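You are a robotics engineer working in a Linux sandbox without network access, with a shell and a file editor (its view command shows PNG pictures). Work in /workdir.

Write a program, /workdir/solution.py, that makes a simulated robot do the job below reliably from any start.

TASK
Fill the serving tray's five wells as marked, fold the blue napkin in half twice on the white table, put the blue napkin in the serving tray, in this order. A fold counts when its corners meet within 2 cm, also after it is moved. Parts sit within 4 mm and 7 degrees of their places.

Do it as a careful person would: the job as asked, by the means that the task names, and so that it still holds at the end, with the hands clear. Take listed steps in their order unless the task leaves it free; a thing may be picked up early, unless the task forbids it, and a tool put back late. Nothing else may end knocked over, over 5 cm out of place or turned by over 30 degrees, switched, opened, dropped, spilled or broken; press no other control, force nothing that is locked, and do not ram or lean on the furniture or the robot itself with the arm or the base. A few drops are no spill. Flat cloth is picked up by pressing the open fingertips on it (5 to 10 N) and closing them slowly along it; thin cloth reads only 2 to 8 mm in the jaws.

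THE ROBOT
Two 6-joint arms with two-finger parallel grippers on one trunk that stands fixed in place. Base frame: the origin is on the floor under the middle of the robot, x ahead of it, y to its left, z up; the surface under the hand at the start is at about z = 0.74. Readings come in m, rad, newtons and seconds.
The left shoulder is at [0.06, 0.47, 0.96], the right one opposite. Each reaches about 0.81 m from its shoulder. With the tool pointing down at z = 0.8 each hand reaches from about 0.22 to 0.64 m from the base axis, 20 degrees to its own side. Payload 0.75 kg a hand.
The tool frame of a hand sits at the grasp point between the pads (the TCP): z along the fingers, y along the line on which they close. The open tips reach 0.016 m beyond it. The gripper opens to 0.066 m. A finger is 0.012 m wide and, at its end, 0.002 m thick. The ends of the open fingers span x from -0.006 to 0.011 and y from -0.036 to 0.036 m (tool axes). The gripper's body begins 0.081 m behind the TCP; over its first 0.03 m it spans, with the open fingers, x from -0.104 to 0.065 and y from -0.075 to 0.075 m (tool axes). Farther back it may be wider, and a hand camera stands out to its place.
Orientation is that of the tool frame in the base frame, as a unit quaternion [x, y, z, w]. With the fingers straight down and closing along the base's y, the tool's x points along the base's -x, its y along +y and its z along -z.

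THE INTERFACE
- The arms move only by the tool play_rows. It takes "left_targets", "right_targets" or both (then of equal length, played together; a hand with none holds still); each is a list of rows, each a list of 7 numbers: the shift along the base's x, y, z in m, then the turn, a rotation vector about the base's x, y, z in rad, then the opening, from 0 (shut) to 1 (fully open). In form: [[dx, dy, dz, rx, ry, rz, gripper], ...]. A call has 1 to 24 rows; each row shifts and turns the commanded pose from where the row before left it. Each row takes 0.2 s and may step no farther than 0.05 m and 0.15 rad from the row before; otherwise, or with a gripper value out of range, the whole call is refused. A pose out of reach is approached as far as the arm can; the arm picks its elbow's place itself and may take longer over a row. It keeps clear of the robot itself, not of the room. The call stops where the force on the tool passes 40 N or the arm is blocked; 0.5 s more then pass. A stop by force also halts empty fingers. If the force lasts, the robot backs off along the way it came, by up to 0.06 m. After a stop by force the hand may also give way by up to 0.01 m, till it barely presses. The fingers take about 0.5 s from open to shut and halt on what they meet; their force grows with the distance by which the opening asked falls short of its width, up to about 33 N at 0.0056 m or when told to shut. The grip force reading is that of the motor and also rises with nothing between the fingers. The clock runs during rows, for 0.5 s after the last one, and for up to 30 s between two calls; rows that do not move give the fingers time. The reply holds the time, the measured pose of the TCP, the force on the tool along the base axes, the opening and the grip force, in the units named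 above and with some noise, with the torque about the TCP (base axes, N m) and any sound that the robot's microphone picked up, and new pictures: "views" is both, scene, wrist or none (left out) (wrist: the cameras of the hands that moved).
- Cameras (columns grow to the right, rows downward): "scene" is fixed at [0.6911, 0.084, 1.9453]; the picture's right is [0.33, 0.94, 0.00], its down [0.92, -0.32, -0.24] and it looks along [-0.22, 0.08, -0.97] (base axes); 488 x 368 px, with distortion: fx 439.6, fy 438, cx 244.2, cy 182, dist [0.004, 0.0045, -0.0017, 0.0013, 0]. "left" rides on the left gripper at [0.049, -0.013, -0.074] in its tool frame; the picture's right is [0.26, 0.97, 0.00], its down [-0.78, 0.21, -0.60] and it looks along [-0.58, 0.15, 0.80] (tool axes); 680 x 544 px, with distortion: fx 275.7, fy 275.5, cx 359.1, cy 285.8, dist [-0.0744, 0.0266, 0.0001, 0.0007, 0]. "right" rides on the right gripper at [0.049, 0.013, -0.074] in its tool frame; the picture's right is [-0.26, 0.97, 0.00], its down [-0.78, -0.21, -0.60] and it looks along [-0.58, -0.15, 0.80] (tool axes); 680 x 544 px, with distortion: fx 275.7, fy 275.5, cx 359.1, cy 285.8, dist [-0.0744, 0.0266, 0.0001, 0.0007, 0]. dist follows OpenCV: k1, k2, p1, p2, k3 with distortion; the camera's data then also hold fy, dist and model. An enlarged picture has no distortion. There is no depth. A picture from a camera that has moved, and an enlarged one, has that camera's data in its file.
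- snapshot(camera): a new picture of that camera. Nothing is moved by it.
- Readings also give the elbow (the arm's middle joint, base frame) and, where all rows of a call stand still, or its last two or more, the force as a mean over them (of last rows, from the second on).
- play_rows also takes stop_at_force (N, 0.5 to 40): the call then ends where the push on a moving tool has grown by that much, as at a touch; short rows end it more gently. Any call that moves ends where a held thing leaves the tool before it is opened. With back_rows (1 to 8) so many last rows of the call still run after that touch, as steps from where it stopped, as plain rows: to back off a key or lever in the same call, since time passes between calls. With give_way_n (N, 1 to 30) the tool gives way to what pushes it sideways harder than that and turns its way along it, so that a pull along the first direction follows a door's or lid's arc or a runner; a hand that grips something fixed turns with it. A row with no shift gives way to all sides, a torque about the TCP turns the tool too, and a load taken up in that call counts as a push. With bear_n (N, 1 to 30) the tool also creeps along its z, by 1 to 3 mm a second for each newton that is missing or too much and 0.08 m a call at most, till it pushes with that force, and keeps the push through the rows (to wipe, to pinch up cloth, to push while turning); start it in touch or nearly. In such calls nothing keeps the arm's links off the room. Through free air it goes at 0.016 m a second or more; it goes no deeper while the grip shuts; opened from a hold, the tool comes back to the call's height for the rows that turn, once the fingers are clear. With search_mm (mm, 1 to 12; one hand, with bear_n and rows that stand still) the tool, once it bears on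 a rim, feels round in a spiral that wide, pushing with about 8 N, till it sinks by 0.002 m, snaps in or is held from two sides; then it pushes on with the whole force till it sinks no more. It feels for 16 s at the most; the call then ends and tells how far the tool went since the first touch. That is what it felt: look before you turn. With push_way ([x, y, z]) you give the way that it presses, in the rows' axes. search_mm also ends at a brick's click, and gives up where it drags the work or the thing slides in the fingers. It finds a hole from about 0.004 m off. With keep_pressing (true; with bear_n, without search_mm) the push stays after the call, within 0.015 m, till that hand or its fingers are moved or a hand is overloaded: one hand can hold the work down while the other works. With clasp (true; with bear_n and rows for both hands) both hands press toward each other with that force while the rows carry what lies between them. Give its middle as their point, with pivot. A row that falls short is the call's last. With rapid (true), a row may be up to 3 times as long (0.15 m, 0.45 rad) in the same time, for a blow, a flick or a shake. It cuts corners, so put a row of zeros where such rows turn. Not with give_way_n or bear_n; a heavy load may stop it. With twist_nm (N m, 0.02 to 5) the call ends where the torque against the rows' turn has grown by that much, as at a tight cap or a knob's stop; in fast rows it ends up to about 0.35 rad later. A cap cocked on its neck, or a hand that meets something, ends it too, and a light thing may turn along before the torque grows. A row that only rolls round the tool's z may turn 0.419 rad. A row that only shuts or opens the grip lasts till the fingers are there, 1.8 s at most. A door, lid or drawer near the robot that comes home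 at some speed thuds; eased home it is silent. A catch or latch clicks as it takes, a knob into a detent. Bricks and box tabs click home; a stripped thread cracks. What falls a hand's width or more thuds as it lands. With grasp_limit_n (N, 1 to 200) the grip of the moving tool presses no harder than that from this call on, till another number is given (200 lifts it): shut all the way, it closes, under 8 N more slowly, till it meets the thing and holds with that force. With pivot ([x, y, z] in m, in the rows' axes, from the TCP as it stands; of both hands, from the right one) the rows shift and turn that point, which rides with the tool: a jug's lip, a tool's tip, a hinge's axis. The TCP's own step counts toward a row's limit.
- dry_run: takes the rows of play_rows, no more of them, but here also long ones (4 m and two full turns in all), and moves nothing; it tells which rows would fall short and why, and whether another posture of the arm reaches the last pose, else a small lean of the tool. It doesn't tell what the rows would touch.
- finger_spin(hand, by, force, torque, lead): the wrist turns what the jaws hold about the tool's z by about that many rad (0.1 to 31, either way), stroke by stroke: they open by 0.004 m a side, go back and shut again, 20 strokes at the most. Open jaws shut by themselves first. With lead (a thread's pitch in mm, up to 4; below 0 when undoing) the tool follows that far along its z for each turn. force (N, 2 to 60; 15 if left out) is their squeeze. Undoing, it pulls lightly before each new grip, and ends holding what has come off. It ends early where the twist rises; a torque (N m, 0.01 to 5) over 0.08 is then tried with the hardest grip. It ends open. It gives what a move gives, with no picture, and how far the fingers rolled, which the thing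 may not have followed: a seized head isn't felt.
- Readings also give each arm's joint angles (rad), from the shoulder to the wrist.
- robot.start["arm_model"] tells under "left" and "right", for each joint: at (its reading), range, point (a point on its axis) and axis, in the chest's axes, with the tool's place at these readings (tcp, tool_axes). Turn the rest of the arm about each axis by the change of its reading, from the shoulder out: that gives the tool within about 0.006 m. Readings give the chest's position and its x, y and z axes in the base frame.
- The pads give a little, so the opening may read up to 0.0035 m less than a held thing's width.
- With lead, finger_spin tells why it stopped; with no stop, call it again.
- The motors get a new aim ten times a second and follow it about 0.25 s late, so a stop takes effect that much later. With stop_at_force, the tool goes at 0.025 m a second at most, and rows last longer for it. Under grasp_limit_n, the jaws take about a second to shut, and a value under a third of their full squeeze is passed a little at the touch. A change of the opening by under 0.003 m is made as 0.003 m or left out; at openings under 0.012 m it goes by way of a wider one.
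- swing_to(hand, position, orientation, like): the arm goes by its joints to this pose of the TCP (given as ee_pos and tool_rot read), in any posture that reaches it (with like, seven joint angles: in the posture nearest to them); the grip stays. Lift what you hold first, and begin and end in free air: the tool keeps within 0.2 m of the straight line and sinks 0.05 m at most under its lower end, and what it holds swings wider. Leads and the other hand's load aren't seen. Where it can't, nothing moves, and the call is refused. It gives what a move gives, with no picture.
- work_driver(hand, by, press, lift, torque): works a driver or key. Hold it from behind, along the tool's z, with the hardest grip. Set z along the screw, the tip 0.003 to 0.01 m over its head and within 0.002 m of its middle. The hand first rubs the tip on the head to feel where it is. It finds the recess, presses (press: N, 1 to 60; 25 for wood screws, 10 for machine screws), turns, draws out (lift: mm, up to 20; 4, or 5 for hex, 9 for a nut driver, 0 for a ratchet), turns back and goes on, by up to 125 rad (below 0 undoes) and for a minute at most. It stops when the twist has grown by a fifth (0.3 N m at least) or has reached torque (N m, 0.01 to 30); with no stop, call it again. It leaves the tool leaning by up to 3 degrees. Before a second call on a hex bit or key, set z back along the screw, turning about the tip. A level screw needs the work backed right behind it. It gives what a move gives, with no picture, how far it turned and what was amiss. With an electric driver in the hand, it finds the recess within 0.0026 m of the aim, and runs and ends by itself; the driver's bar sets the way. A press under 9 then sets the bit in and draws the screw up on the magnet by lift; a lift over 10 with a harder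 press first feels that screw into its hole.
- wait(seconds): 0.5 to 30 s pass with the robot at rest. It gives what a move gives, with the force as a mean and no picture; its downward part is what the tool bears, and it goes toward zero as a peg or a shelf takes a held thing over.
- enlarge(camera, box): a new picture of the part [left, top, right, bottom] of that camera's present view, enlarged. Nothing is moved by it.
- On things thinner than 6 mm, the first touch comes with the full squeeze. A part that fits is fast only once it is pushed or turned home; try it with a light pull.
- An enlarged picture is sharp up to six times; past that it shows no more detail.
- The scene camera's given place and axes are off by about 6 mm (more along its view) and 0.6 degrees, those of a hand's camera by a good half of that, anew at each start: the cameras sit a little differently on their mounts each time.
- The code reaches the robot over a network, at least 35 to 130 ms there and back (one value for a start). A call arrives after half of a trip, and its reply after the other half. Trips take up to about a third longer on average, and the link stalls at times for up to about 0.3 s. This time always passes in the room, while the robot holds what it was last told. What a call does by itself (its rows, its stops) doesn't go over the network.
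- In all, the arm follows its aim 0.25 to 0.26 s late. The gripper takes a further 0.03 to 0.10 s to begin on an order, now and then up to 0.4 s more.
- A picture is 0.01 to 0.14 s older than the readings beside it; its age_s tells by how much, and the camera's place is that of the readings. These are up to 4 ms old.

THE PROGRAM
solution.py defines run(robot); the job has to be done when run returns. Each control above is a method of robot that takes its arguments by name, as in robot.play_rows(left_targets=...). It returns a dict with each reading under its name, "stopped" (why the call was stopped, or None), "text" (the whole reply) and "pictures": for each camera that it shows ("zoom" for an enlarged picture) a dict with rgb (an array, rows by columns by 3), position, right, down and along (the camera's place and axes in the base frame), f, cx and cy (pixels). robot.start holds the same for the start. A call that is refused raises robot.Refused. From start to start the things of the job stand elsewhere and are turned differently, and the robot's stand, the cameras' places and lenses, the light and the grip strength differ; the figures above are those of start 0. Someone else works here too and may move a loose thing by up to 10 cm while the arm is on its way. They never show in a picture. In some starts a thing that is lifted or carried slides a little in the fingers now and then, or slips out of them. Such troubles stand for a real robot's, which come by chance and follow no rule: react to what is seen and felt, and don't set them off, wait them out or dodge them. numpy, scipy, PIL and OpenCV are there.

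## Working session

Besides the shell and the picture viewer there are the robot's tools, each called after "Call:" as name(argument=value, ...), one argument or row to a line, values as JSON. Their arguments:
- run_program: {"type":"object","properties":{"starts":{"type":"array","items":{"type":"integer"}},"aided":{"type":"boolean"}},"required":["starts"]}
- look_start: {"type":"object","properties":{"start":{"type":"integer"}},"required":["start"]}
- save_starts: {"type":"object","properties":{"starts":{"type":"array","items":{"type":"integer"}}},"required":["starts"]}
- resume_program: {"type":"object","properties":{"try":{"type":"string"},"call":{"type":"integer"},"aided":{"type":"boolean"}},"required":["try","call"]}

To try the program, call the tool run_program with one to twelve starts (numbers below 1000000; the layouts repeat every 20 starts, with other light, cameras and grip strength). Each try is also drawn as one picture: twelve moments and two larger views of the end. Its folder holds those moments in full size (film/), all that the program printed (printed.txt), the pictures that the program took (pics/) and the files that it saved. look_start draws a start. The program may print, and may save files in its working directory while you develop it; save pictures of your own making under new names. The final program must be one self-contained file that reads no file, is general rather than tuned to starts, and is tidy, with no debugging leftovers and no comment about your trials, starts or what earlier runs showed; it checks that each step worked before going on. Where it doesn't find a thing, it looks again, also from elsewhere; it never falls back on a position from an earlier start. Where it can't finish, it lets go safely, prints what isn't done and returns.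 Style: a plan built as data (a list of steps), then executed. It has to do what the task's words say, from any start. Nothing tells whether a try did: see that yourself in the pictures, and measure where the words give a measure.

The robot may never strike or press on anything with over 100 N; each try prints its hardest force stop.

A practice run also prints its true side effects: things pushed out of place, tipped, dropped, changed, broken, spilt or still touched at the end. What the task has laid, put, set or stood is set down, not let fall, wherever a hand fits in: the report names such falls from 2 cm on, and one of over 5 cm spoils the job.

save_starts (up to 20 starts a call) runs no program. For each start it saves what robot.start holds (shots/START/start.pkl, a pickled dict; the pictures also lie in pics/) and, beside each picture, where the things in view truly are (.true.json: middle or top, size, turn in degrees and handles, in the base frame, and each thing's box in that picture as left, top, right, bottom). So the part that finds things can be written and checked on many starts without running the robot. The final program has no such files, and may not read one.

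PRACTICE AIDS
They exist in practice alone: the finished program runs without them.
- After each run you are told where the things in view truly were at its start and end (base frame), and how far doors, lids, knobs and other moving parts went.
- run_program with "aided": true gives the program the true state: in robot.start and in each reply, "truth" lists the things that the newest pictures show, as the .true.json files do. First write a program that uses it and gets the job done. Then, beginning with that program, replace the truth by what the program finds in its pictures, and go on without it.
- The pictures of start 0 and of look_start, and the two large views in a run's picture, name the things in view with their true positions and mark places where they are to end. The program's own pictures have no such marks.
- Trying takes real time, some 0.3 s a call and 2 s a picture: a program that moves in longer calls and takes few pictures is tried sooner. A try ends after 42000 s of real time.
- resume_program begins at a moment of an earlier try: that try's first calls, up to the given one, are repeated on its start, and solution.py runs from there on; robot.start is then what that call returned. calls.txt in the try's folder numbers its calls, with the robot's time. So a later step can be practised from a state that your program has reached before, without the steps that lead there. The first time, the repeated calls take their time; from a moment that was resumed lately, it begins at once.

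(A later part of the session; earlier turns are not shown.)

View /workdir/dev/t.png

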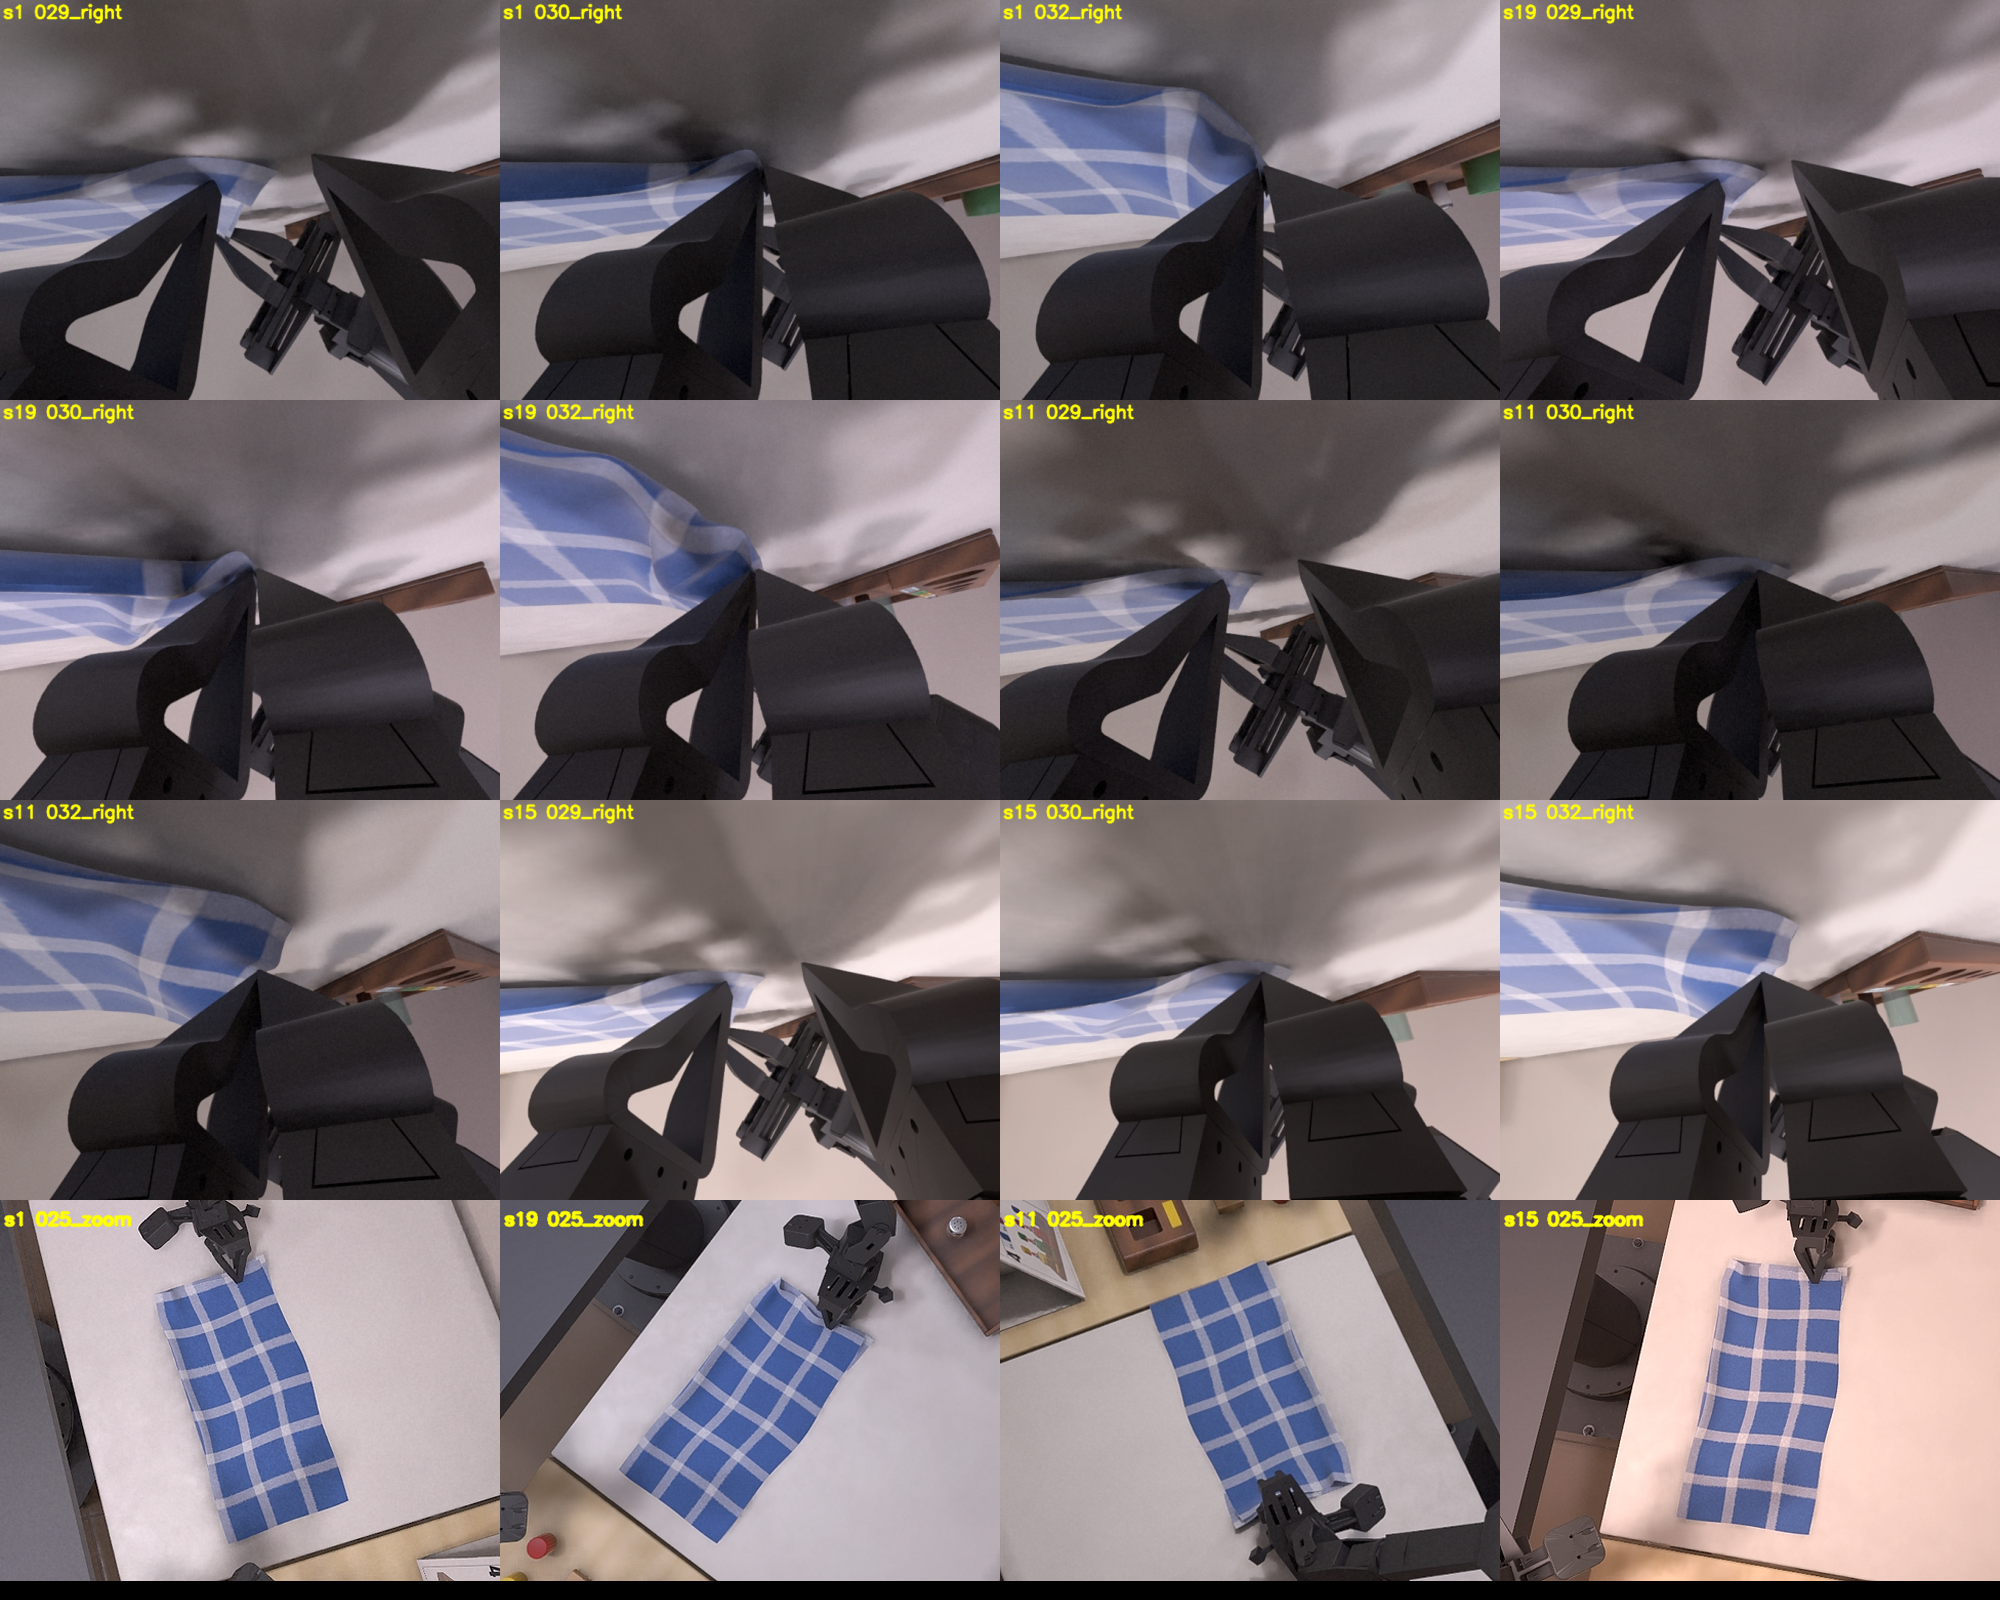

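```bash
cd /workdir && cat dev/layouts.txt | cut -c1-220; cat src/e_fill.py
```

```text
== 0 [0.342, 0.2883, 0.9901] [0.3507, 0.0002, 0.9515] [0.6911 0.084  1.9453] [-0.0001, -0.0001, 0.9601]
   serving tray [0.568, 0.34, 0.756] [0.3, 0.33, 0.032] 86.0
   juice glass [0.585, 0.424, 0.786] [0.056, 0.055, 0.08] 86.0
   green dip pot [0.676, 0.372, 0.769] [0.05, 0.049, 0.046] 86.0
   yellow butter pot [0.668, 0.272, 0.767] [0.043, 0.042, 0.042] 86.0
   white salt shaker [0.571, 0.245, 0.773] [0.027, 0.027, 0.055] 86.0
   black pepper shaker [0.578, 0.329, 0.773] [0.027, 0.027, 0.055] 86.0
   blue napkin [[0.261, 0.169], [0.259, -0.194], [0.62, -0.203], [0.622, 0.161]]
   white table [0.52, 0.13, 0.74] [0.9, 0.61] -90.0
   serving tray [0.61, 0.337, 0.746] [0.282, 0.23] 86.0
== 1 [0.3359, 0.3741, 1.0646] [0.3499, 0.0191, 0.9498] [ 0.3015 -0.1402  1.9244] [0.0001, 0.0001, 0.9601]
   serving tray [0.503, 0.396, 0.756] [0.3, 0.33, 0.032] -98.0
   juice glass [0.481, 0.313, 0.786] [0.056, 0.055, 0.08] -98.0
   green dip pot [0.393, 0.371, 0.769] [0.05, 0.049, 0.046] -98.0
   yellow butter pot [0.407, 0.47, 0.767] [0.043, 0.042, 0.042] -98.0
   white salt shaker [0.506, 0.492, 0.773] [0.027, 0.027, 0.055] -98.0
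   black pepper shaker [0.494, 0.407, 0.773] [0.027, 0.027, 0.055] -98.0
   blue napkin [[0.329, 0.131], [0.28, -0.227], [0.633, -0.286], [0.685, 0.074]]
   white table [0.52, 0.13, 0.74] [0.9, 0.61] -90.0
   serving tray [0.462, 0.402, 0.746] [0.282, 0.23] -98.0
== 2 [0.3782, 0.4308, 1.0434] [0.286, 0.0175, 0.9517] [0.5134 0.2635 1.963 ] [0.0001, 0.0001, 0.9598]
   serving tray [0.565, 0.343, 0.756] [0.3, 0.33, 0.032] -88.0
   juice glass [0.557, 0.258, 0.786] [0.056, 0.055, 0.08] -88.0
   green dip pot [0.461, 0.3, 0.769] [0.05, 0.049, 0.046] -88.0
   yellow butter pot [0.458, 0.4, 0.767] [0.043, 0.042, 0.042] -88.0
   white salt shaker [0.552, 0.438, 0.773] [0.027, 0.027, 0.055] -88.0
   black pepper shaker [0.554, 0.353, 0.773] [0.027, 0.027, 0.055] -88.0
   blue napkin [[0.27, 0.125], [0.247, -0.237], [0.606, -0.266], [0.628, 0.096]]
   white table [0.52, 0.13, 0.74] [0.9, 0.61] -90.0
   serving tray [0.523, 0.342, 0.746] [0.282, 0.23] -88.0
== 3 [0.3305, 0.3938, 1.0613] [0.3504, 0.0209, 0.9506] [0.6681 0.3598 1.9353] [-0.0002, 0.0001, 0.96]
   serving tray [0.558, 0.372, 0.756] [0.3, 0.33, 0.032] -77.0
   juice glass [0.567, 0.287, 0.786] [0.056, 0.055, 0.08] -77.0
   green dip pot [0.464, 0.31, 0.769] [0.05, 0.049, 0.046] -77.0
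   yellow butter pot [0.442, 0.408, 0.767] [0.043, 0.042, 0.042] -77.0
   white salt shaker [0.527, 0.463, 0.773] [0.027, 0.027, 0.055] -77.0
   black pepper shaker [0.546, 0.38, 0.773] [0.027, 0.027, 0.055] -77.0
   blue napkin [[0.311, 0.169], [0.309, -0.194], [0.67, -0.203], [0.672, 0.161]]
   white table [0.57, 0.13, 0.74] [0.9, 0.61] -90.0
   serving tray [0.517, 0.363, 0.746] [0.282, 0.23] -77.0
== 4 [0.3701, 0.4297, 1.0421] [0.2856, 0.0211, 0.9506] [0.6278 0.298  1.9524] [0.0, -0.0, 0.96]
   serving tray [0.465, 0.354, 0.756] [0.3, 0.33, 0.032] -94.0
   juice glass [0.45, 0.27, 0.786] [0.056, 0.055, 0.08] -94.0
   green dip pot [0.358, 0.321, 0.769] [0.05, 0.049, 0.046] -94.0
   yellow butter pot [0.364, 0.421, 0.767] [0.043, 0.042, 0.042] -94.0
   white salt shaker [0.461, 0.45, 0.773] [0.027, 0.027, 0.055] -94.0
   black pepper shaker [0.456, 0.365, 0.773] [0.027, 0.027, 0.055] -94.0
   blue napkin [[0.269, 0.152], [0.318, -0.206], [0.675, -0.165], [0.626, 0.194]]
   white table [0.57, 0.13, 0.74] [0.9, 0.61] -90.0
   serving tray [0.424, 0.357, 0.746] [0.282, 0.23] -94.0
== 5 [0.3494, 0.4601, 1.0271] [0.2874, -0.0085, 1.0427] [ 0.6568 -0.2424  1.8938] [-0.0002, -0.0001, 0.96]
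   serving tray [0.476, 0.392, 0.756] [0.3, 0.33, 0.032] 81.0
   juice glass [0.499, 0.475, 0.786] [0.056, 0.055, 0.08] 81.0
   green dip pot [0.586, 0.416, 0.769] [0.05, 0.049, 0.046] 81.0
   yellow butter pot [0.57, 0.317, 0.767] [0.043, 0.042, 0.042] 81.0
   white salt shaker [0.471, 0.297, 0.773] [0.027, 0.027, 0.055] 81.0
   black pepper shaker [0.484, 0.381, 0.773] [0.027, 0.027, 0.055] 81.0
   blue napkin [[0.296, 0.136], [0.293, -0.227], [0.653, -0.236], [0.656, 0.127]]
   white table [0.57, 0.13, 0.74] [0.9, 0.61] -90.0
   serving tray [0.517, 0.386, 0.746] [0.282, 0.23] 81.0
== 6 [0.3118, 0.4845, 1.0278] [0.3501, 0.0129, 0.9501] [0.2981 0.3618 1.9432] [0.0, 0.0001, 0.9601]
   serving tray [0.495, 0.377, 0.756] [0.3, 0.33, 0.032] -93.0
   juice glass [0.481, 0.293, 0.786] [0.056, 0.055, 0.08] -93.0
   green dip pot [0.388, 0.342, 0.769] [0.05, 0.049, 0.046] -93.0
   yellow butter pot [0.392, 0.442, 0.767] [0.043, 0.042, 0.042] -93.0
   white salt shaker [0.489, 0.472, 0.773] [0.027, 0.027, 0.055] -93.0
   black pepper shaker [0.485, 0.387, 0.773] [0.027, 0.027, 0.055] -93.0
   blue napkin [[0.271, 0.231], [0.298, -0.131], [0.656, -0.11], [0.628, 0.22]]
   white table [0.52, 0.18, 0.74] [0.9, 0.61] -90.0
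   serving tray [0.453, 0.379, 0.746] [0.282, 0.23] -93.0
   red screw cap [0.28, -0.378, 0.757] [0.029, 0.029, 0.034] 0.0
== 7 [0.3109, 0.321, 1.0698] [0.3505, 0.0011, 0.9509] [ 0.7376 -0.1585  1.9061] [0.0, -0.0001, 0.96]
   serving tray [0.461, 0.385, 0.756] [0.3, 0.33, 0.032] 177.0
   juice glass [0.377, 0.399, 0.786] [0.056, 0.055, 0.08] 177.0
   green dip pot [0.427, 0.492, 0.769] [0.05, 0.049, 0.046] 177.0
   yellow butter pot [0.526, 0.487, 0.767] [0.043, 0.042, 0.042] 177.0
   white salt shaker [0.557, 0.39, 0.773] [0.027, 0.027, 0.055] 177.0
   black pepper shaker [0.472, 0.394, 0.773] [0.027, 0.027, 0.055] 177.0
   blue napkin [[0.306, 0.119], [0.288, -0.244], [0.647, -0.268], [0.665, 0.094]]
   white table [0.57, 0.13, 0.74] [0.9, 0.61] -90.0
   serving tray [0.463, 0.426, 0.746] [0.282, 0.23] 177.0
== 8 [0.3156, 0.4193, 1.0563] [0.35, 0.0104, 0.9503] [0.5872 0.0518 1.9642] [-0.0002, 0.0001, 0.9599]
   serving tray [0.453, 0.354, 0.756] [0.3, 0.33, 0.032] -94.0
   juice glass [0.437, 0.27, 0.786] [0.056, 0.055, 0.08] -94.0
   green dip pot [0.346, 0.321, 0.769] [0.05, 0.049, 0.046] -94.0
   yellow butter pot [0.352, 0.421, 0.767] [0.043, 0.042, 0.042] -94.0
   white salt shaker [0.449, 0.45, 0.773] [0.027, 0.027, 0.055] -94.0
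   black pepper shaker [0.444, 0.365, 0.773] [0.027, 0.027, 0.055] -94.0
   blue napkin [[0.265, 0.126], [0.219, -0.234], [0.575, -0.287], [0.621, 0.074]]
   white table [0.52, 0.08, 0.74] [0.9, 0.61] -90.0
   serving tray [0.412, 0.357, 0.746] [0.282, 0.23] -94.0
== 9 [0.4067, 0.4346, 0.9996] [0.2856, 0.0188, 0.9503] [0.1754 0.0447 1.9332] [-0.0002, 0.0, 0.96]
   serving tray [0.446, 0.347, 0.756] [0.3, 0.33, 0.032] -91.0
   juice glass [0.434, 0.262, 0.786] [0.056, 0.055, 0.08] -91.0
   green dip pot [0.34, 0.309, 0.769] [0.05, 0.049, 0.046] -91.0
   yellow butter pot [0.342, 0.409, 0.767] [0.043, 0.042, 0.042] -91.0
   white salt shaker [0.438, 0.442, 0.773] [0.027, 0.027, 0.055] -91.0
   black pepper shaker [0.436, 0.357, 0.773] [0.027, 0.027, 0.055] -91.0
   blue napkin [[0.293, 0.095], [0.264, -0.267], [0.623, -0.302], [0.651, 0.06]]
   white table [0.52, 0.08, 0.74] [0.9, 0.61] -90.0
   serving tray [0.405, 0.348, 0.746] [0.282, 0.23] -91.0
== 10 [0.3641, 0.3921, 1.0829] [0.2862, -0.0341, 1.0395] [ 0.5682 -0.0052  1.9618] [0.0, -0.0002, 0.96]
   serving tray [0.608, 0.373, 0.756] [0.3, 0.33, 0.032] -12.0
   juice glass [0.69, 0.347, 0.786] [0.056, 0.055, 0.08] -12.0
   green dip pot [0.627, 0.263, 0.769] [0.05, 0.049, 0.046] -12.0
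   yellow butter pot [0.529, 0.283, 0.767] [0.043, 0.042, 0.042] -12.0
   white salt shaker [0.513, 0.383, 0.773] [0.027, 0.027, 0.055] -12.0
   black pepper shaker [0.597, 0.366, 0.773] [0.027, 0.027, 0.055] -12.0
   blue napkin [[0.336, 0.132], [0.309, -0.229], [0.667, -0.263], [0.695, 0.099]]
   white table [0.57, 0.13, 0.74] [0.9, 0.61] -90.0
   serving tray [0.6, 0.333, 0.746] [0.282, 0.23] -12.0
== 11 [0.3384, 0.3831, 0.9776] [0.2835, 0.0371, 0.9512] [0.558  0.5104 1.9151] [0.0001, -0.0002, 0.96]
   serving tray [0.527, 0.384, 0.756] [0.3, 0.33, 0.032] 85.0
   juice glass [0.544, 0.468, 0.786] [0.056, 0.055, 0.08] 85.0
   green dip pot [0.635, 0.415, 0.769] [0.05, 0.049, 0.046] 85.0
   yellow butter pot [0.627, 0.316, 0.767] [0.043, 0.042, 0.042] 85.0
   white salt shaker [0.529, 0.289, 0.773] [0.027, 0.027, 0.055] 85.0
   black pepper shaker [0.536, 0.373, 0.773] [0.027, 0.027, 0.055] 85.0
   blue napkin [[0.259, 0.158], [0.308, -0.202], [0.665, -0.159], [0.616, 0.201]]
   white table [0.52, 0.18, 0.74] [0.9, 0.61] -90.0
   serving tray [0.569, 0.381, 0.746] [0.282, 0.23] 85.0
== 12 [0.3798, 0.4669, 1.0677] [0.3504, 0.0192, 0.9503] [0.3365 0.0962 1.9654] [-0.0002, -0.0, 0.9601]
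   serving tray [0.477, 0.351, 0.756] [0.3, 0.33, 0.032] -92.0
   juice glass [0.464, 0.266, 0.786] [0.056, 0.055, 0.08] -92.0
   green dip pot [0.37, 0.315, 0.769] [0.05, 0.049, 0.046] -92.0
   yellow butter pot [0.374, 0.415, 0.767] [0.043, 0.042, 0.042] -92.0
   white salt shaker [0.47, 0.446, 0.773] [0.027, 0.027, 0.055] -92.0
   black pepper shaker [0.467, 0.361, 0.773] [0.027, 0.027, 0.055] -92.0
   blue napkin [[0.232, 0.016], [0.311, -0.338], [0.664, -0.266], [0.585, 0.088]]
   white table [0.52, 0.08, 0.74] [0.9, 0.61] -90.0
   serving tray [0.435, 0.353, 0.746] [0.282, 0.23] -92.0
== 13 [0.376, 0.4387, 0.9795] [0.2852, 0.0229, 0.9514] [ 0.4885 -0.04    1.9494] [0.0001, -0.0001, 0.9601]
   serving tray [0.611, 0.399, 0.756] [0.3, 0.33, 0.032] 2.0
   juice glass [0.696, 0.392, 0.786] [0.056, 0.055, 0.08] 2.0
   green dip pot [0.655, 0.296, 0.769] [0.05, 0.049, 0.046] 2.0
   yellow butter pot [0.555, 0.292, 0.767] [0.043, 0.042, 0.042] 2.0
   white salt shaker [0.516, 0.385, 0.773] [0.027, 0.027, 0.055] 2.0
   black pepper shaker [0.601, 0.388, 0.773] [0.027, 0.027, 0.055] 2.0
   blue napkin [[0.254, 0.178], [0.245, -0.185], [0.605, -0.201], [0.614, 0.162]]
   white table [0.52, 0.18, 0.74] [0.9, 0.61] -90.0
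   serving tray [0.612, 0.357, 0.746] [0.282, 0.23] 2.0
== 14 [0.3571, 0.444, 1.0838] [0.3501, -0.0014, 0.9517] [ 0.3746 -0.1177  1.9401] [-0.0001, 0.0001, 0.96]
   serving tray [0.528, 0.38, 0.756] [0.3, 0.33, 0.032] -174.0
   juice glass [0.442, 0.38, 0.786] [0.056, 0.055, 0.08] -174.0
   green dip pot [0.476, 0.48, 0.769] [0.05, 0.049, 0.046] -174.0
   yellow butter pot [0.576, 0.491, 0.767] [0.043, 0.042, 0.042] -174.0
   white salt shaker [0.621, 0.4, 0.773] [0.027, 0.027, 0.055] -174.0
   black pepper shaker [0.537, 0.391, 0.773] [0.027, 0.027, 0.055] -174.0
   blue napkin [[0.232, 0.123], [0.268, -0.239], [0.627, -0.209], [0.59, 0.152]]
   white table [0.52, 0.13, 0.74] [0.9, 0.61] -90.0
   serving tray [0.523, 0.421, 0.746] [0.282, 0.23] -174.0
== 15 [0.3644, 0.3788, 1.0688] [0.2873, -0.0065, 1.0334] [ 0.586  -0.1852  1.9212] [-0.0001, -0.0, 0.9599]
   serving tray [0.538, 0.354, 0.756] [0.3, 0.33, 0.032] 87.0
   juice glass [0.553, 0.438, 0.786] [0.056, 0.055, 0.08] 87.0
   green dip pot [0.645, 0.388, 0.769] [0.05, 0.049, 0.046] 87.0
   yellow butter pot [0.639, 0.288, 0.767] [0.043, 0.042, 0.042] 87.0
   white salt shaker [0.543, 0.258, 0.773] [0.027, 0.027, 0.055] 87.0
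   black pepper shaker [0.547, 0.343, 0.773] [0.027, 0.027, 0.055] 87.0
   blue napkin [[0.311, 0.169], [0.309, -0.194], [0.67, -0.203], [0.672, 0.161]]
   white table [0.57, 0.13, 0.74] [0.9, 0.61] -90.0
   serving tray [0.579, 0.351, 0.746] [0.282, 0.23] 87.0
== 16 [0.3742, 0.4656, 1.0813] [0.2853, 0.0247, 0.9815] [0.6329 0.0483 1.9547] [0.0001, -0.0, 0.96]
   serving tray [0.528, 0.376, 0.756] [0.3, 0.33, 0.032] -81.0
   juice glass [0.53, 0.291, 0.786] [0.056, 0.055, 0.08] -81.0
   green dip pot [0.43, 0.321, 0.769] [0.05, 0.049, 0.046] -81.0
   yellow butter pot [0.415, 0.42, 0.767] [0.043, 0.042, 0.042] -81.0
   white salt shaker [0.504, 0.469, 0.773] [0.027, 0.027, 0.055] -81.0
   black pepper shaker [0.516, 0.385, 0.773] [0.027, 0.027, 0.055] -81.0
   blue napkin [[0.287, 0.13], [0.25, -0.231], [0.607, -0.275], [0.644, 0.086]]
   white table [0.52, 0.13, 0.74] [0.9, 0.61] -90.0
   serving tray [0.487, 0.37, 0.746] [0.282, 0.23] -81.0
== 17 [0.4112, 0.3631, 1.0729] [0.3502, 0.0142, 0.9509] [ 0.6087 -0.0817  1.9458] [0.0, 0.0, 0.9599]
   serving tray [0.561, 0.351, 0.756] [0.3, 0.33, 0.032] 78.0
   juice glass [0.588, 0.432, 0.786] [0.056, 0.055, 0.08] 78.0
   green dip pot [0.672, 0.369, 0.769] [0.05, 0.049, 0.046] 78.0
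   yellow butter pot [0.652, 0.271, 0.767] [0.043, 0.042, 0.042] 78.0
   white salt shaker [0.552, 0.256, 0.773] [0.027, 0.027, 0.055] 78.0
   black pepper shaker [0.569, 0.339, 0.773] [0.027, 0.027, 0.055] 78.0
   blue napkin [[0.311, 0.169], [0.309, -0.194], [0.67, -0.203], [0.672, 0.161]]
   white table [0.57, 0.13, 0.74] [0.9, 0.61] -90.0
   serving tray [0.602, 0.343, 0.746] [0.282, 0.23] 78.0
== 18 [0.3973, 0.4342, 1.026] [0.3508, -0.0111, 0.9944] [ 0.7159 -0.0902  1.9287] [-0.0001, 0.0002, 0.9599]
   serving tray [0.462, 0.382, 0.756] [0.3, 0.33, 0.032] -13.0
   juice glass [0.543, 0.354, 0.786] [0.056, 0.055, 0.08] -13.0
   green dip pot [0.478, 0.271, 0.769] [0.05, 0.049, 0.046] -13.0
   yellow butter pot [0.381, 0.293, 0.767] [0.043, 0.042, 0.042] -13.0
   white salt shaker [0.367, 0.393, 0.773] [0.027, 0.027, 0.055] -13.0
   black pepper shaker [0.45, 0.374, 0.773] [0.027, 0.027, 0.055] -13.0
   blue napkin [[0.293, 0.093], [0.32, -0.269], [0.679, -0.249], [0.652, 0.113]]
   white table [0.57, 0.13, 0.74] [0.9, 0.61] -90.0
   serving tray [0.453, 0.342, 0.746] [0.282, 0.23] -13.0
== 19 [0.4237, 0.3917, 1.0102] [0.3511, 0.0138, 0.951] [0.5872 0.0721 1.9679] [-0.0, 0.0, 0.9598]
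   serving tray [0.567, 0.369, 0.756] [0.3, 0.33, 0.032] 71.0
   juice glass [0.604, 0.446, 0.786] [0.056, 0.055, 0.08] 71.0
   green dip pot [0.679, 0.372, 0.769] [0.05, 0.049, 0.046] 71.0
   yellow butter pot [0.646, 0.278, 0.767] [0.043, 0.042, 0.042] 71.0
   white salt shaker [0.545, 0.276, 0.773] [0.027, 0.027, 0.055] 71.0
   black pepper shaker [0.573, 0.356, 0.773] [0.027, 0.027, 0.055] 71.0
   blue napkin [[0.355, 0.141], [0.331, -0.221], [0.69, -0.252], [0.714, 0.11]]
   white table [0.57, 0.13, 0.74] [0.9, 0.61] -90.0
   serving tray [0.606, 0.356, 0.746] [0.282, 0.23] 71.0


# ---------------------------------------------------------------- filling the wells

DOWN = [0, 0, -1]
PAD = np.array([0.0025, 0.0, 0.0])
CRUISE_Z = TABLE_Z + 0.138
PARKS = {"left": ([0.24, 0.56, 1.0], [0.12, 0.70, 1.0]), "right": ([0.24, -0.50, 1.0], [0.12, -0.66, 1.0])}
ROBOT_PLATE = np.array([[[-0.3, -0.7, 0.0], [0.19, 0.7, 0.84]]])
HAND_BOXES = np.array([[[-0.026, -0.076, -0.098], [0.026, 0.076, -0.068]], [[-0.106, -0.023, -0.135], [-0.03, 0.023, -0.092]],
                       [[0.02, -0.03, -0.088], [0.066, 0.03, -0.062]], [[-0.03, -0.03, -0.23], [0.03, 0.03, -0.098]]])
HAND_POINTS = np.concatenate([grid(*np.linspace(low, high, 5).T) for low, high in HAND_BOXES])


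def hand_points(opening):
    """Points on the hand, in the tool's frame."""
    fingers = [(x, side * (opening / 2 + 0.003 + 0.34 * back), TIP[2] - back) for back in np.arange(0, 0.085, 0.007)
               for x in np.linspace(-0.002 - 0.35 * back, 0.009 + 0.2 * back, 3) for side in (-1, 1)]
    return np.r_[HAND_POINTS, fingers]


def box_distance(points, boxes):
    beyond = np.maximum(boxes[:, 0] - points[:, None], points[:, None] - boxes[:, 1])
    return np.linalg.norm(np.maximum(beyond, 0), axis=2).min()


def cruising(arm, tool):
    """This pose, raised if need be till the hand clears all that stands on the table."""
    return arm.leaning(raised(tool, max(0.0, CRUISE_Z - tool[2, 3])), spare=0.008)


def park(body, arms, place=0):
    """Takes the hands out of the scene camera's way."""
    body.travel({arm: [cruising(arm, arm.tool), pose(PARKS[arm.name][place], pointing_down(-0.3 * arm.hand))] for arm in arms})


class Tray:
    """Where the tray stands and where the top of each part is; the parts' frames are kept in the tray's frame."""

    def __init__(self):
        self.frame, self.tops, self.seated = np.eye(4), {}, set()

    def top(self, part):
        return self.frame @ self.tops[part]

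    def seat(self, part):
        """Where the part's top is when it stands in its well."""
        return self.frame @ pose([part.well_x, WELL_Y, WELL_FLOOR + part.height])

    def is_seated(self, view, part):
        top, match = refine_top(view, part, self.seat(part), np.eye(6)[:2], 0.006)
        note("seated?", part.name, round(match, 2), 1e3 * gap(self.seat(part), top)[:2])
        return match > LEAST_MATCH and np.linalg.norm(gap(self.seat(part), top)[:2]) < 0.004

    def put(self, part, top):
        self.tops[part] = inverse(self.frame) @ top

    def survey(self, body):
        """Finds the tray and its parts from above, with the arms parked elsewhere if something is missing."""
        for place in range(2):
            park(body, body.arms.values(), place)
            rough = spot_tray(body.scene_view())
            view = body.scene_view(apply(rough, np.c_[CORNER_SIGNS * (TRAY_HALF + 0.04), np.zeros(4)]))
            found = fit_tray(view, rough)
            if found is None:
                continue
            self.frame, shift = found
            body.scene_shift += shift
            view.camera[:3, 3] += shift
            tops = {part: self.seat(part) for part in PARTS if self.is_seated(view, part)}
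            self.seated = set(tops)
            for reach in (0.17, 0.28):
                missing = [part for part in PARTS if part not in tops]
                tops.update(spot_parts(view, missing, self.frame, reach, tops))
            self.tops = {part: inverse(self.frame) @ top for part, top in tops.items()}
            if len(tops) == len(PARTS):
                break
        if not self.tops:
            raise Trouble("the tray and its parts are not in sight")
        return view

    def look(self, body, arm, loose=0.001):
        """The hand camera's picture, placed by the tray's edges in it; None if they are not where they should be."""
        view = body.hand_view(arm)
        for part in self.tops:
            ends = [apply(self.top(part), part.radius * ring(12) - UP * depth) for depth in (0, part.height)]
            cv2.fillConvexPoly(view.hidden, cv2.convexHull(view.project(np.concatenate(ends)).astype(np.int32)), 1)
        for slide in (loose, 0.004):
            moved = arm.take_bearings(view, lambda eye: tray_edges(apply(inverse(self.frame), eye)).moved(self.frame), slide, 25)
            if moved is not None:
                self.frame = moved @ self.frame
                return body.hand_view(arm)
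        return None

    def clearance(self, points, apart=None):
        """How near these points come to the tray, the robot's plate and the parts other than apart."""
        local = apply(inverse(self.frame), points)
        distances = [box_distance(local, TRAY_BOXES), box_distance(points, ROBOT_PLATE)]
        for part, top in self.tops.items():
            if part != apart:
                beyond = np.c_[np.linalg.norm(local[:, :2] - top[:2, 3], axis=1) - part.radius, local[:, 2] - top[2, 3]]
                distances.append(np.linalg.norm(np.maximum(beyond, 0), axis=1).min())
        return min(distances)


def get_bearings(body, tray):
    """Finds the tray and the parts, learns how the left hand truly lies, and tells the two shakers apart."""
    arm, views = body.left, [tray.survey(body)]
    for turned, aside in ((-0.7, 0.03), (0.7, -0.03), (0.0, 0.06), (-1.4, -0.06)):
        middle = tray.frame[:3, 3] + UP * 0.165
        yaw = arm.bearing(middle) + turned
        over = arm.leaning(pose(middle + aside * np.cross(UP, level(arm.bearing(middle))), pointing_down(yaw)), spare=0.03)
        body.travel({arm: over}, {arm: FULL_OPENING}, views="wrist")
        views += filter(None, [tray.look(body, arm)])
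        if len(views) > 2:
            break
    if len(views) < 2:
        raise Trouble("the left hand's camera does not find the tray")
    loose = [part for part in (PEPPER, SALT) if part in tray.tops and part not in tray.seated]
    lights = sorted((side_light(views, part, tray.top(part)), index) for index, part in enumerate(loose))
    note("shakers", lights)
    if len(loose) == 2:
        tray.tops[PEPPER], tray.tops[SALT] = [tray.tops[loose[index]] for _, index in lights]
    elif loose and not tray.seated & {PEPPER, SALT}:
        tray.tops[SALT if lights[0][0] > 0.24 else PEPPER] = tray.tops.pop(loose[0])


def holding(part, top, axes):
    """The tool's pose when it holds the part whose top is there."""
    return pose(top[:3, 3] - UP * part.depth - axes[:3, :3] @ PAD, axes)


def wide_opening(part):
    return min(FULL_OPENING, 2 * part.radius + 0.022)


def choose_grips(arm, tray, part, tried):
    """The tool's axes for taking the part and for seating it: equally leant, in reach, clear, and with a good view.

    Those like the tried ones are shunned.
    """
    landmarks = apply(tray.frame, tray_edges(UP).points)

    def options(top, lean, opening):
        for yaw in np.radians(np.arange(0, 360, 12)):
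            tool = holding(part, top, pointing_down(yaw, lean))
            if not arm.reaches(tool, 0.012):
                continue
            room = tray.clearance(apply(tool, hand_points(opening)), part)
            seen = apply(inverse(tool @ arm.mount), landmarks)
            in_view = (abs(seen[:, 0]) < 1.1 * seen[:, 2]) & (abs(seen[:, 1] + 0.6 * seen[:, 2]) < 0.4 * seen[:, 2])
            if room > 0.002:
                again = sum(np.linalg.norm(gap(tool, other)) < 0.3 for other in tried)
                yield 0.008 / min(room, 0.014) + 20 / (in_view.sum() + 8) + 0.4 * again, arm.angles_for(tool)[5], tool

    choices = []
    for lean in np.radians([0, 8, -8, 16, -16, 22, -22, 28, -28, 33, -33, 38, -38, 43, -43]):
        if choices and min(choice[0] for choice in choices) < 1.4 + 1.5 * abs(lean):
            break
        places = list(options(tray.seat(part), lean, 2 * part.radius + 0.008))
        for cost, roll, pick in options(tray.top(part), lean, wide_opening(part)) if places else ():
            choices += [(cost + more + 1.5 * abs(lean) + 0.2 * abs(end - roll) + 0.05 * abs(roll - arm.angles[5]), pick, place)
                        for more, end, place in places if abs(end - roll) < 2.2]
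    if not choices:
        raise Trouble(f"there is no room to hold the {part.name}")
    cost, pick, place = min(choices, key=lambda choice: choice[0])
    note("grips", part.name, round(cost, 2), "lean", np.degrees(np.arccos(min(1, -pick[2, 2]))).round(), np.sign(pick[2, 0]), np.degrees([arm.angles_for(t)[5] for t in (pick, place)]),
         "room", round(1e3 * tray.clearance(apply(pick, hand_points(wide_opening(part))), part)), round(1e3 * tray.clearance(apply(place, hand_points(2 * part.radius + 0.008)), part)))
    return pick, place


def take_part(body, tray, part, axes):
    """Grips the part where it stands; returns the frame of its top in the tool's frame, or None if that failed."""
    arm = body.left

    def over(height):
        return raised(holding(part, tray.top(part), axes), height + part.depth + TIP[2])

    def sight(*searches):
        view, top = tray.look(body, arm) or body.hand_view(arm), tray.top(part)
        for match, reach in searches:
            top, score = refine_top(view, part, top, np.eye(6)[:2], reach, match)
            note("sighted", part.name, round(score, 2), 1e3 * gap(tray.top(part), top)[:2], 1e3 * gap(holding(part, top, axes), arm.tool)[:3])
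            if score < LEAST_MATCH:
                return False
        tray.put(part, top)
        return True

    body.travel({arm: [cruising(arm, arm.tool), cruising(arm, over(0.02)), over(0.02)]}, {arm: wide_opening(part)}, views="wrist")
    if not sight((top_match, 0.015)):
        return None
    if np.linalg.norm(gap(arm.tool, over(0.02))[:2]) > 0.006:
        body.travel({arm: over(0.016)})
    body.ease(arm, PAD, apply(over(0.005), PAD), 0.012, views="wrist")
    if not sight((top_match, 0.005), (close_match, 0.003)):
        return None
    goal = apply(tray.top(part), -UP * part.depth)
    if not body.ease(arm, PAD, goal, 0.012) and apply(arm.tool, PAD)[2] < goal[2] + 0.005:
        body.grip({arm: 0.0}, rows=3, views="wrist")
        if abs(arm.width - 2 * part.radius + 0.001) < 0.005 and sight((close_match, 0.005)):
            return inverse(arm.tool) @ tray.top(part)
        body.grip({arm: wide_opening(part)})
    body.move({arm: raised(arm.tool, 0.04)}, step=0.02)
    return None


def carry_way(arm, tray, part, held, goal):
    """The lowest way to the goal on which the hand and the part in it clear the other things."""
    foot = apply(held, np.concatenate([part.radius * ring(12) - UP * share * part.height for share in (0.5, 1)]))
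    points = np.r_[hand_points(arm.width), foot]
    for height in np.arange(goal[2, 3], goal[2, 3] + 0.09, 0.008):
        ends = [raised(tool, max(0.0, height - tool[2, 3])) for tool in (arm.tool, goal)]
        if min(tray.clearance(apply(tool, points), part) for tool in straight(*ends, 0.01)[:-1] or ends) > 0.012:
            break
    return [*ends, goal]


def find_in_hand(view, part, top, across):
    """The frame of the held part's top, expected at top, with across the line on which the fingers close.

    None if the part has tilted or slid too far to be seated.
    """
    ways = np.array([[*np.cross(across, UP), 0, 0, 0], [*UP, 0, 0, 0], [0, 0, 0, *(25 * across)]])
    slid, best = refine_top(view, part, top, ways if part.wall else np.eye(6)[:2], 0.008, close_match)
    same, step = close_match(view, part, top, np.zeros((1, 6)), 0.0008)[0], gap(top, slid)
    note("in hand", round(same, 2), round(best, 2), 1e3 * step)
    if same > max(LEAST_MATCH, best - 0.15):
        return top
    slight = np.linalg.norm(step[3:]) < 0.06 if part.wall else np.linalg.norm(step[:2]) < 0.001
    return slid if slight and best > LEAST_MATCH else None


def seat_part(body, tray, part, held, axes):
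    """Lowers the held part into its well and lets go; False, with the hand raised, if it slides or does not go in."""
    arm, depth = body.left, BLOCK_TOP - WELL_FLOOR

    def over_well():
        top = pose(tray.seat(part)[:3, 3] + UP * (depth + 0.018), axes[:3, :3] @ held[:3, :3])
        return nudged(top, np.r_[0, 0, 0, np.cross(top[:3, 2], UP)]) @ inverse(held)

    def rim():
        return apply(tray.frame, [part.well_x, WELL_Y, BLOCK_TOP])

    def foot():
        """The place of the part's foot from the middle of the well's rim, by a look at both."""
        nonlocal held
        tray.put(part, arm.tool @ held)
        view = tray.look(body, arm) if arm.width > part.radius else None
        top = view and find_in_hand(view, part, arm.tool @ held, arm.tool[:3, 1])
        if top is None:
            raise Trouble(f"the {part.name} or the tray has moved")
        held = inverse(arm.tool) @ top
        note("foot", part.name, 1e3 * (apply(top, -UP * part.height) - rim()))
        return apply(top, -UP * part.height) - rim()

    def lower(height):
        body.ease(arm, apply(held, -UP * part.height), rim() + UP * height, 0.004, views="wrist")
        return foot()

    try:
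        body.travel({arm: carry_way(arm, tray, part, held, over_well())}, step=0.03, views="wrist")
        if np.linalg.norm(foot()[:2]) > 0.006:
            body.travel({arm: over_well()})
        for height in (0.011, 0.006, 0.004, 0.003, 0.002):
            if np.linalg.norm(lower(height)[:2]) < 0.0008 and height < 0.01:
                break
        lower(-0.002)
        if lower(-depth - 0.0015)[2] > 0.004 - depth:
            raise Trouble(f"the {part.name} is caught on the rim")
    except Trouble as trouble:
        note("NOT SEATED", trouble)
        body.move({arm: raised(arm.tool, 0.03)}, step=0.015)
        return False
    body.grip({arm: 2 * part.radius + 0.008}, rows=2)
    body.travel({arm: raised(arm.aim_tool, 0.045)}, step=0.015, views="wrist")
    tray.put(part, tray.seat(part))
    return True


def put_back(body, tray, part, held, grip):
    """Stands the held part where it was taken; grip is the tool's pose of that moment in the tray's frame."""
    arm = body.left
    if arm.width > part.radius and tray.look(body, arm) is None:
        tray.survey(body)
    if arm.width > part.radius:
        body.travel({arm: carry_way(arm, tray, part, held, raised(tray.frame @ grip, 0.045))}, step=0.03)
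        body.travel({arm: raised(tray.frame @ grip, 0.012)}, step=0.015)
        body.grip({arm: 0.0}, rows=7, bear_n=2, push_way=DOWN)
    body.grip({arm: wide_opening(part)}, rows=4)
    body.move({arm: raised(arm.tool, 0.045)}, step=0.015)


def fill_well(body, tray, part):
    """Takes the part to its well; if it is not where it was seen, slides or is lost, it is sought and taken again."""
    arm, tried = body.left, []
    for attempt in range(7):
        if attempt:
            get_bearings(body, tray)
        if part in tray.tops and part not in tray.seated:
            pick, place = choose_grips(arm, tray, part, tried)
            tried += [pick, place]
            held = take_part(body, tray, part, pick)
            if held is None:
                continue
            grip = inverse(tray.frame) @ arm.tool
            if not seat_part(body, tray, part, held, place):
                put_back(body, tray, part, held, grip)
            elif tray.is_seated(tray.look(body, arm) or body.hand_view(arm), part):
                tray.seated.add(part)
        if part in tray.seated:
            return
    raise Trouble(f"the {part.name} is not in its well")
```

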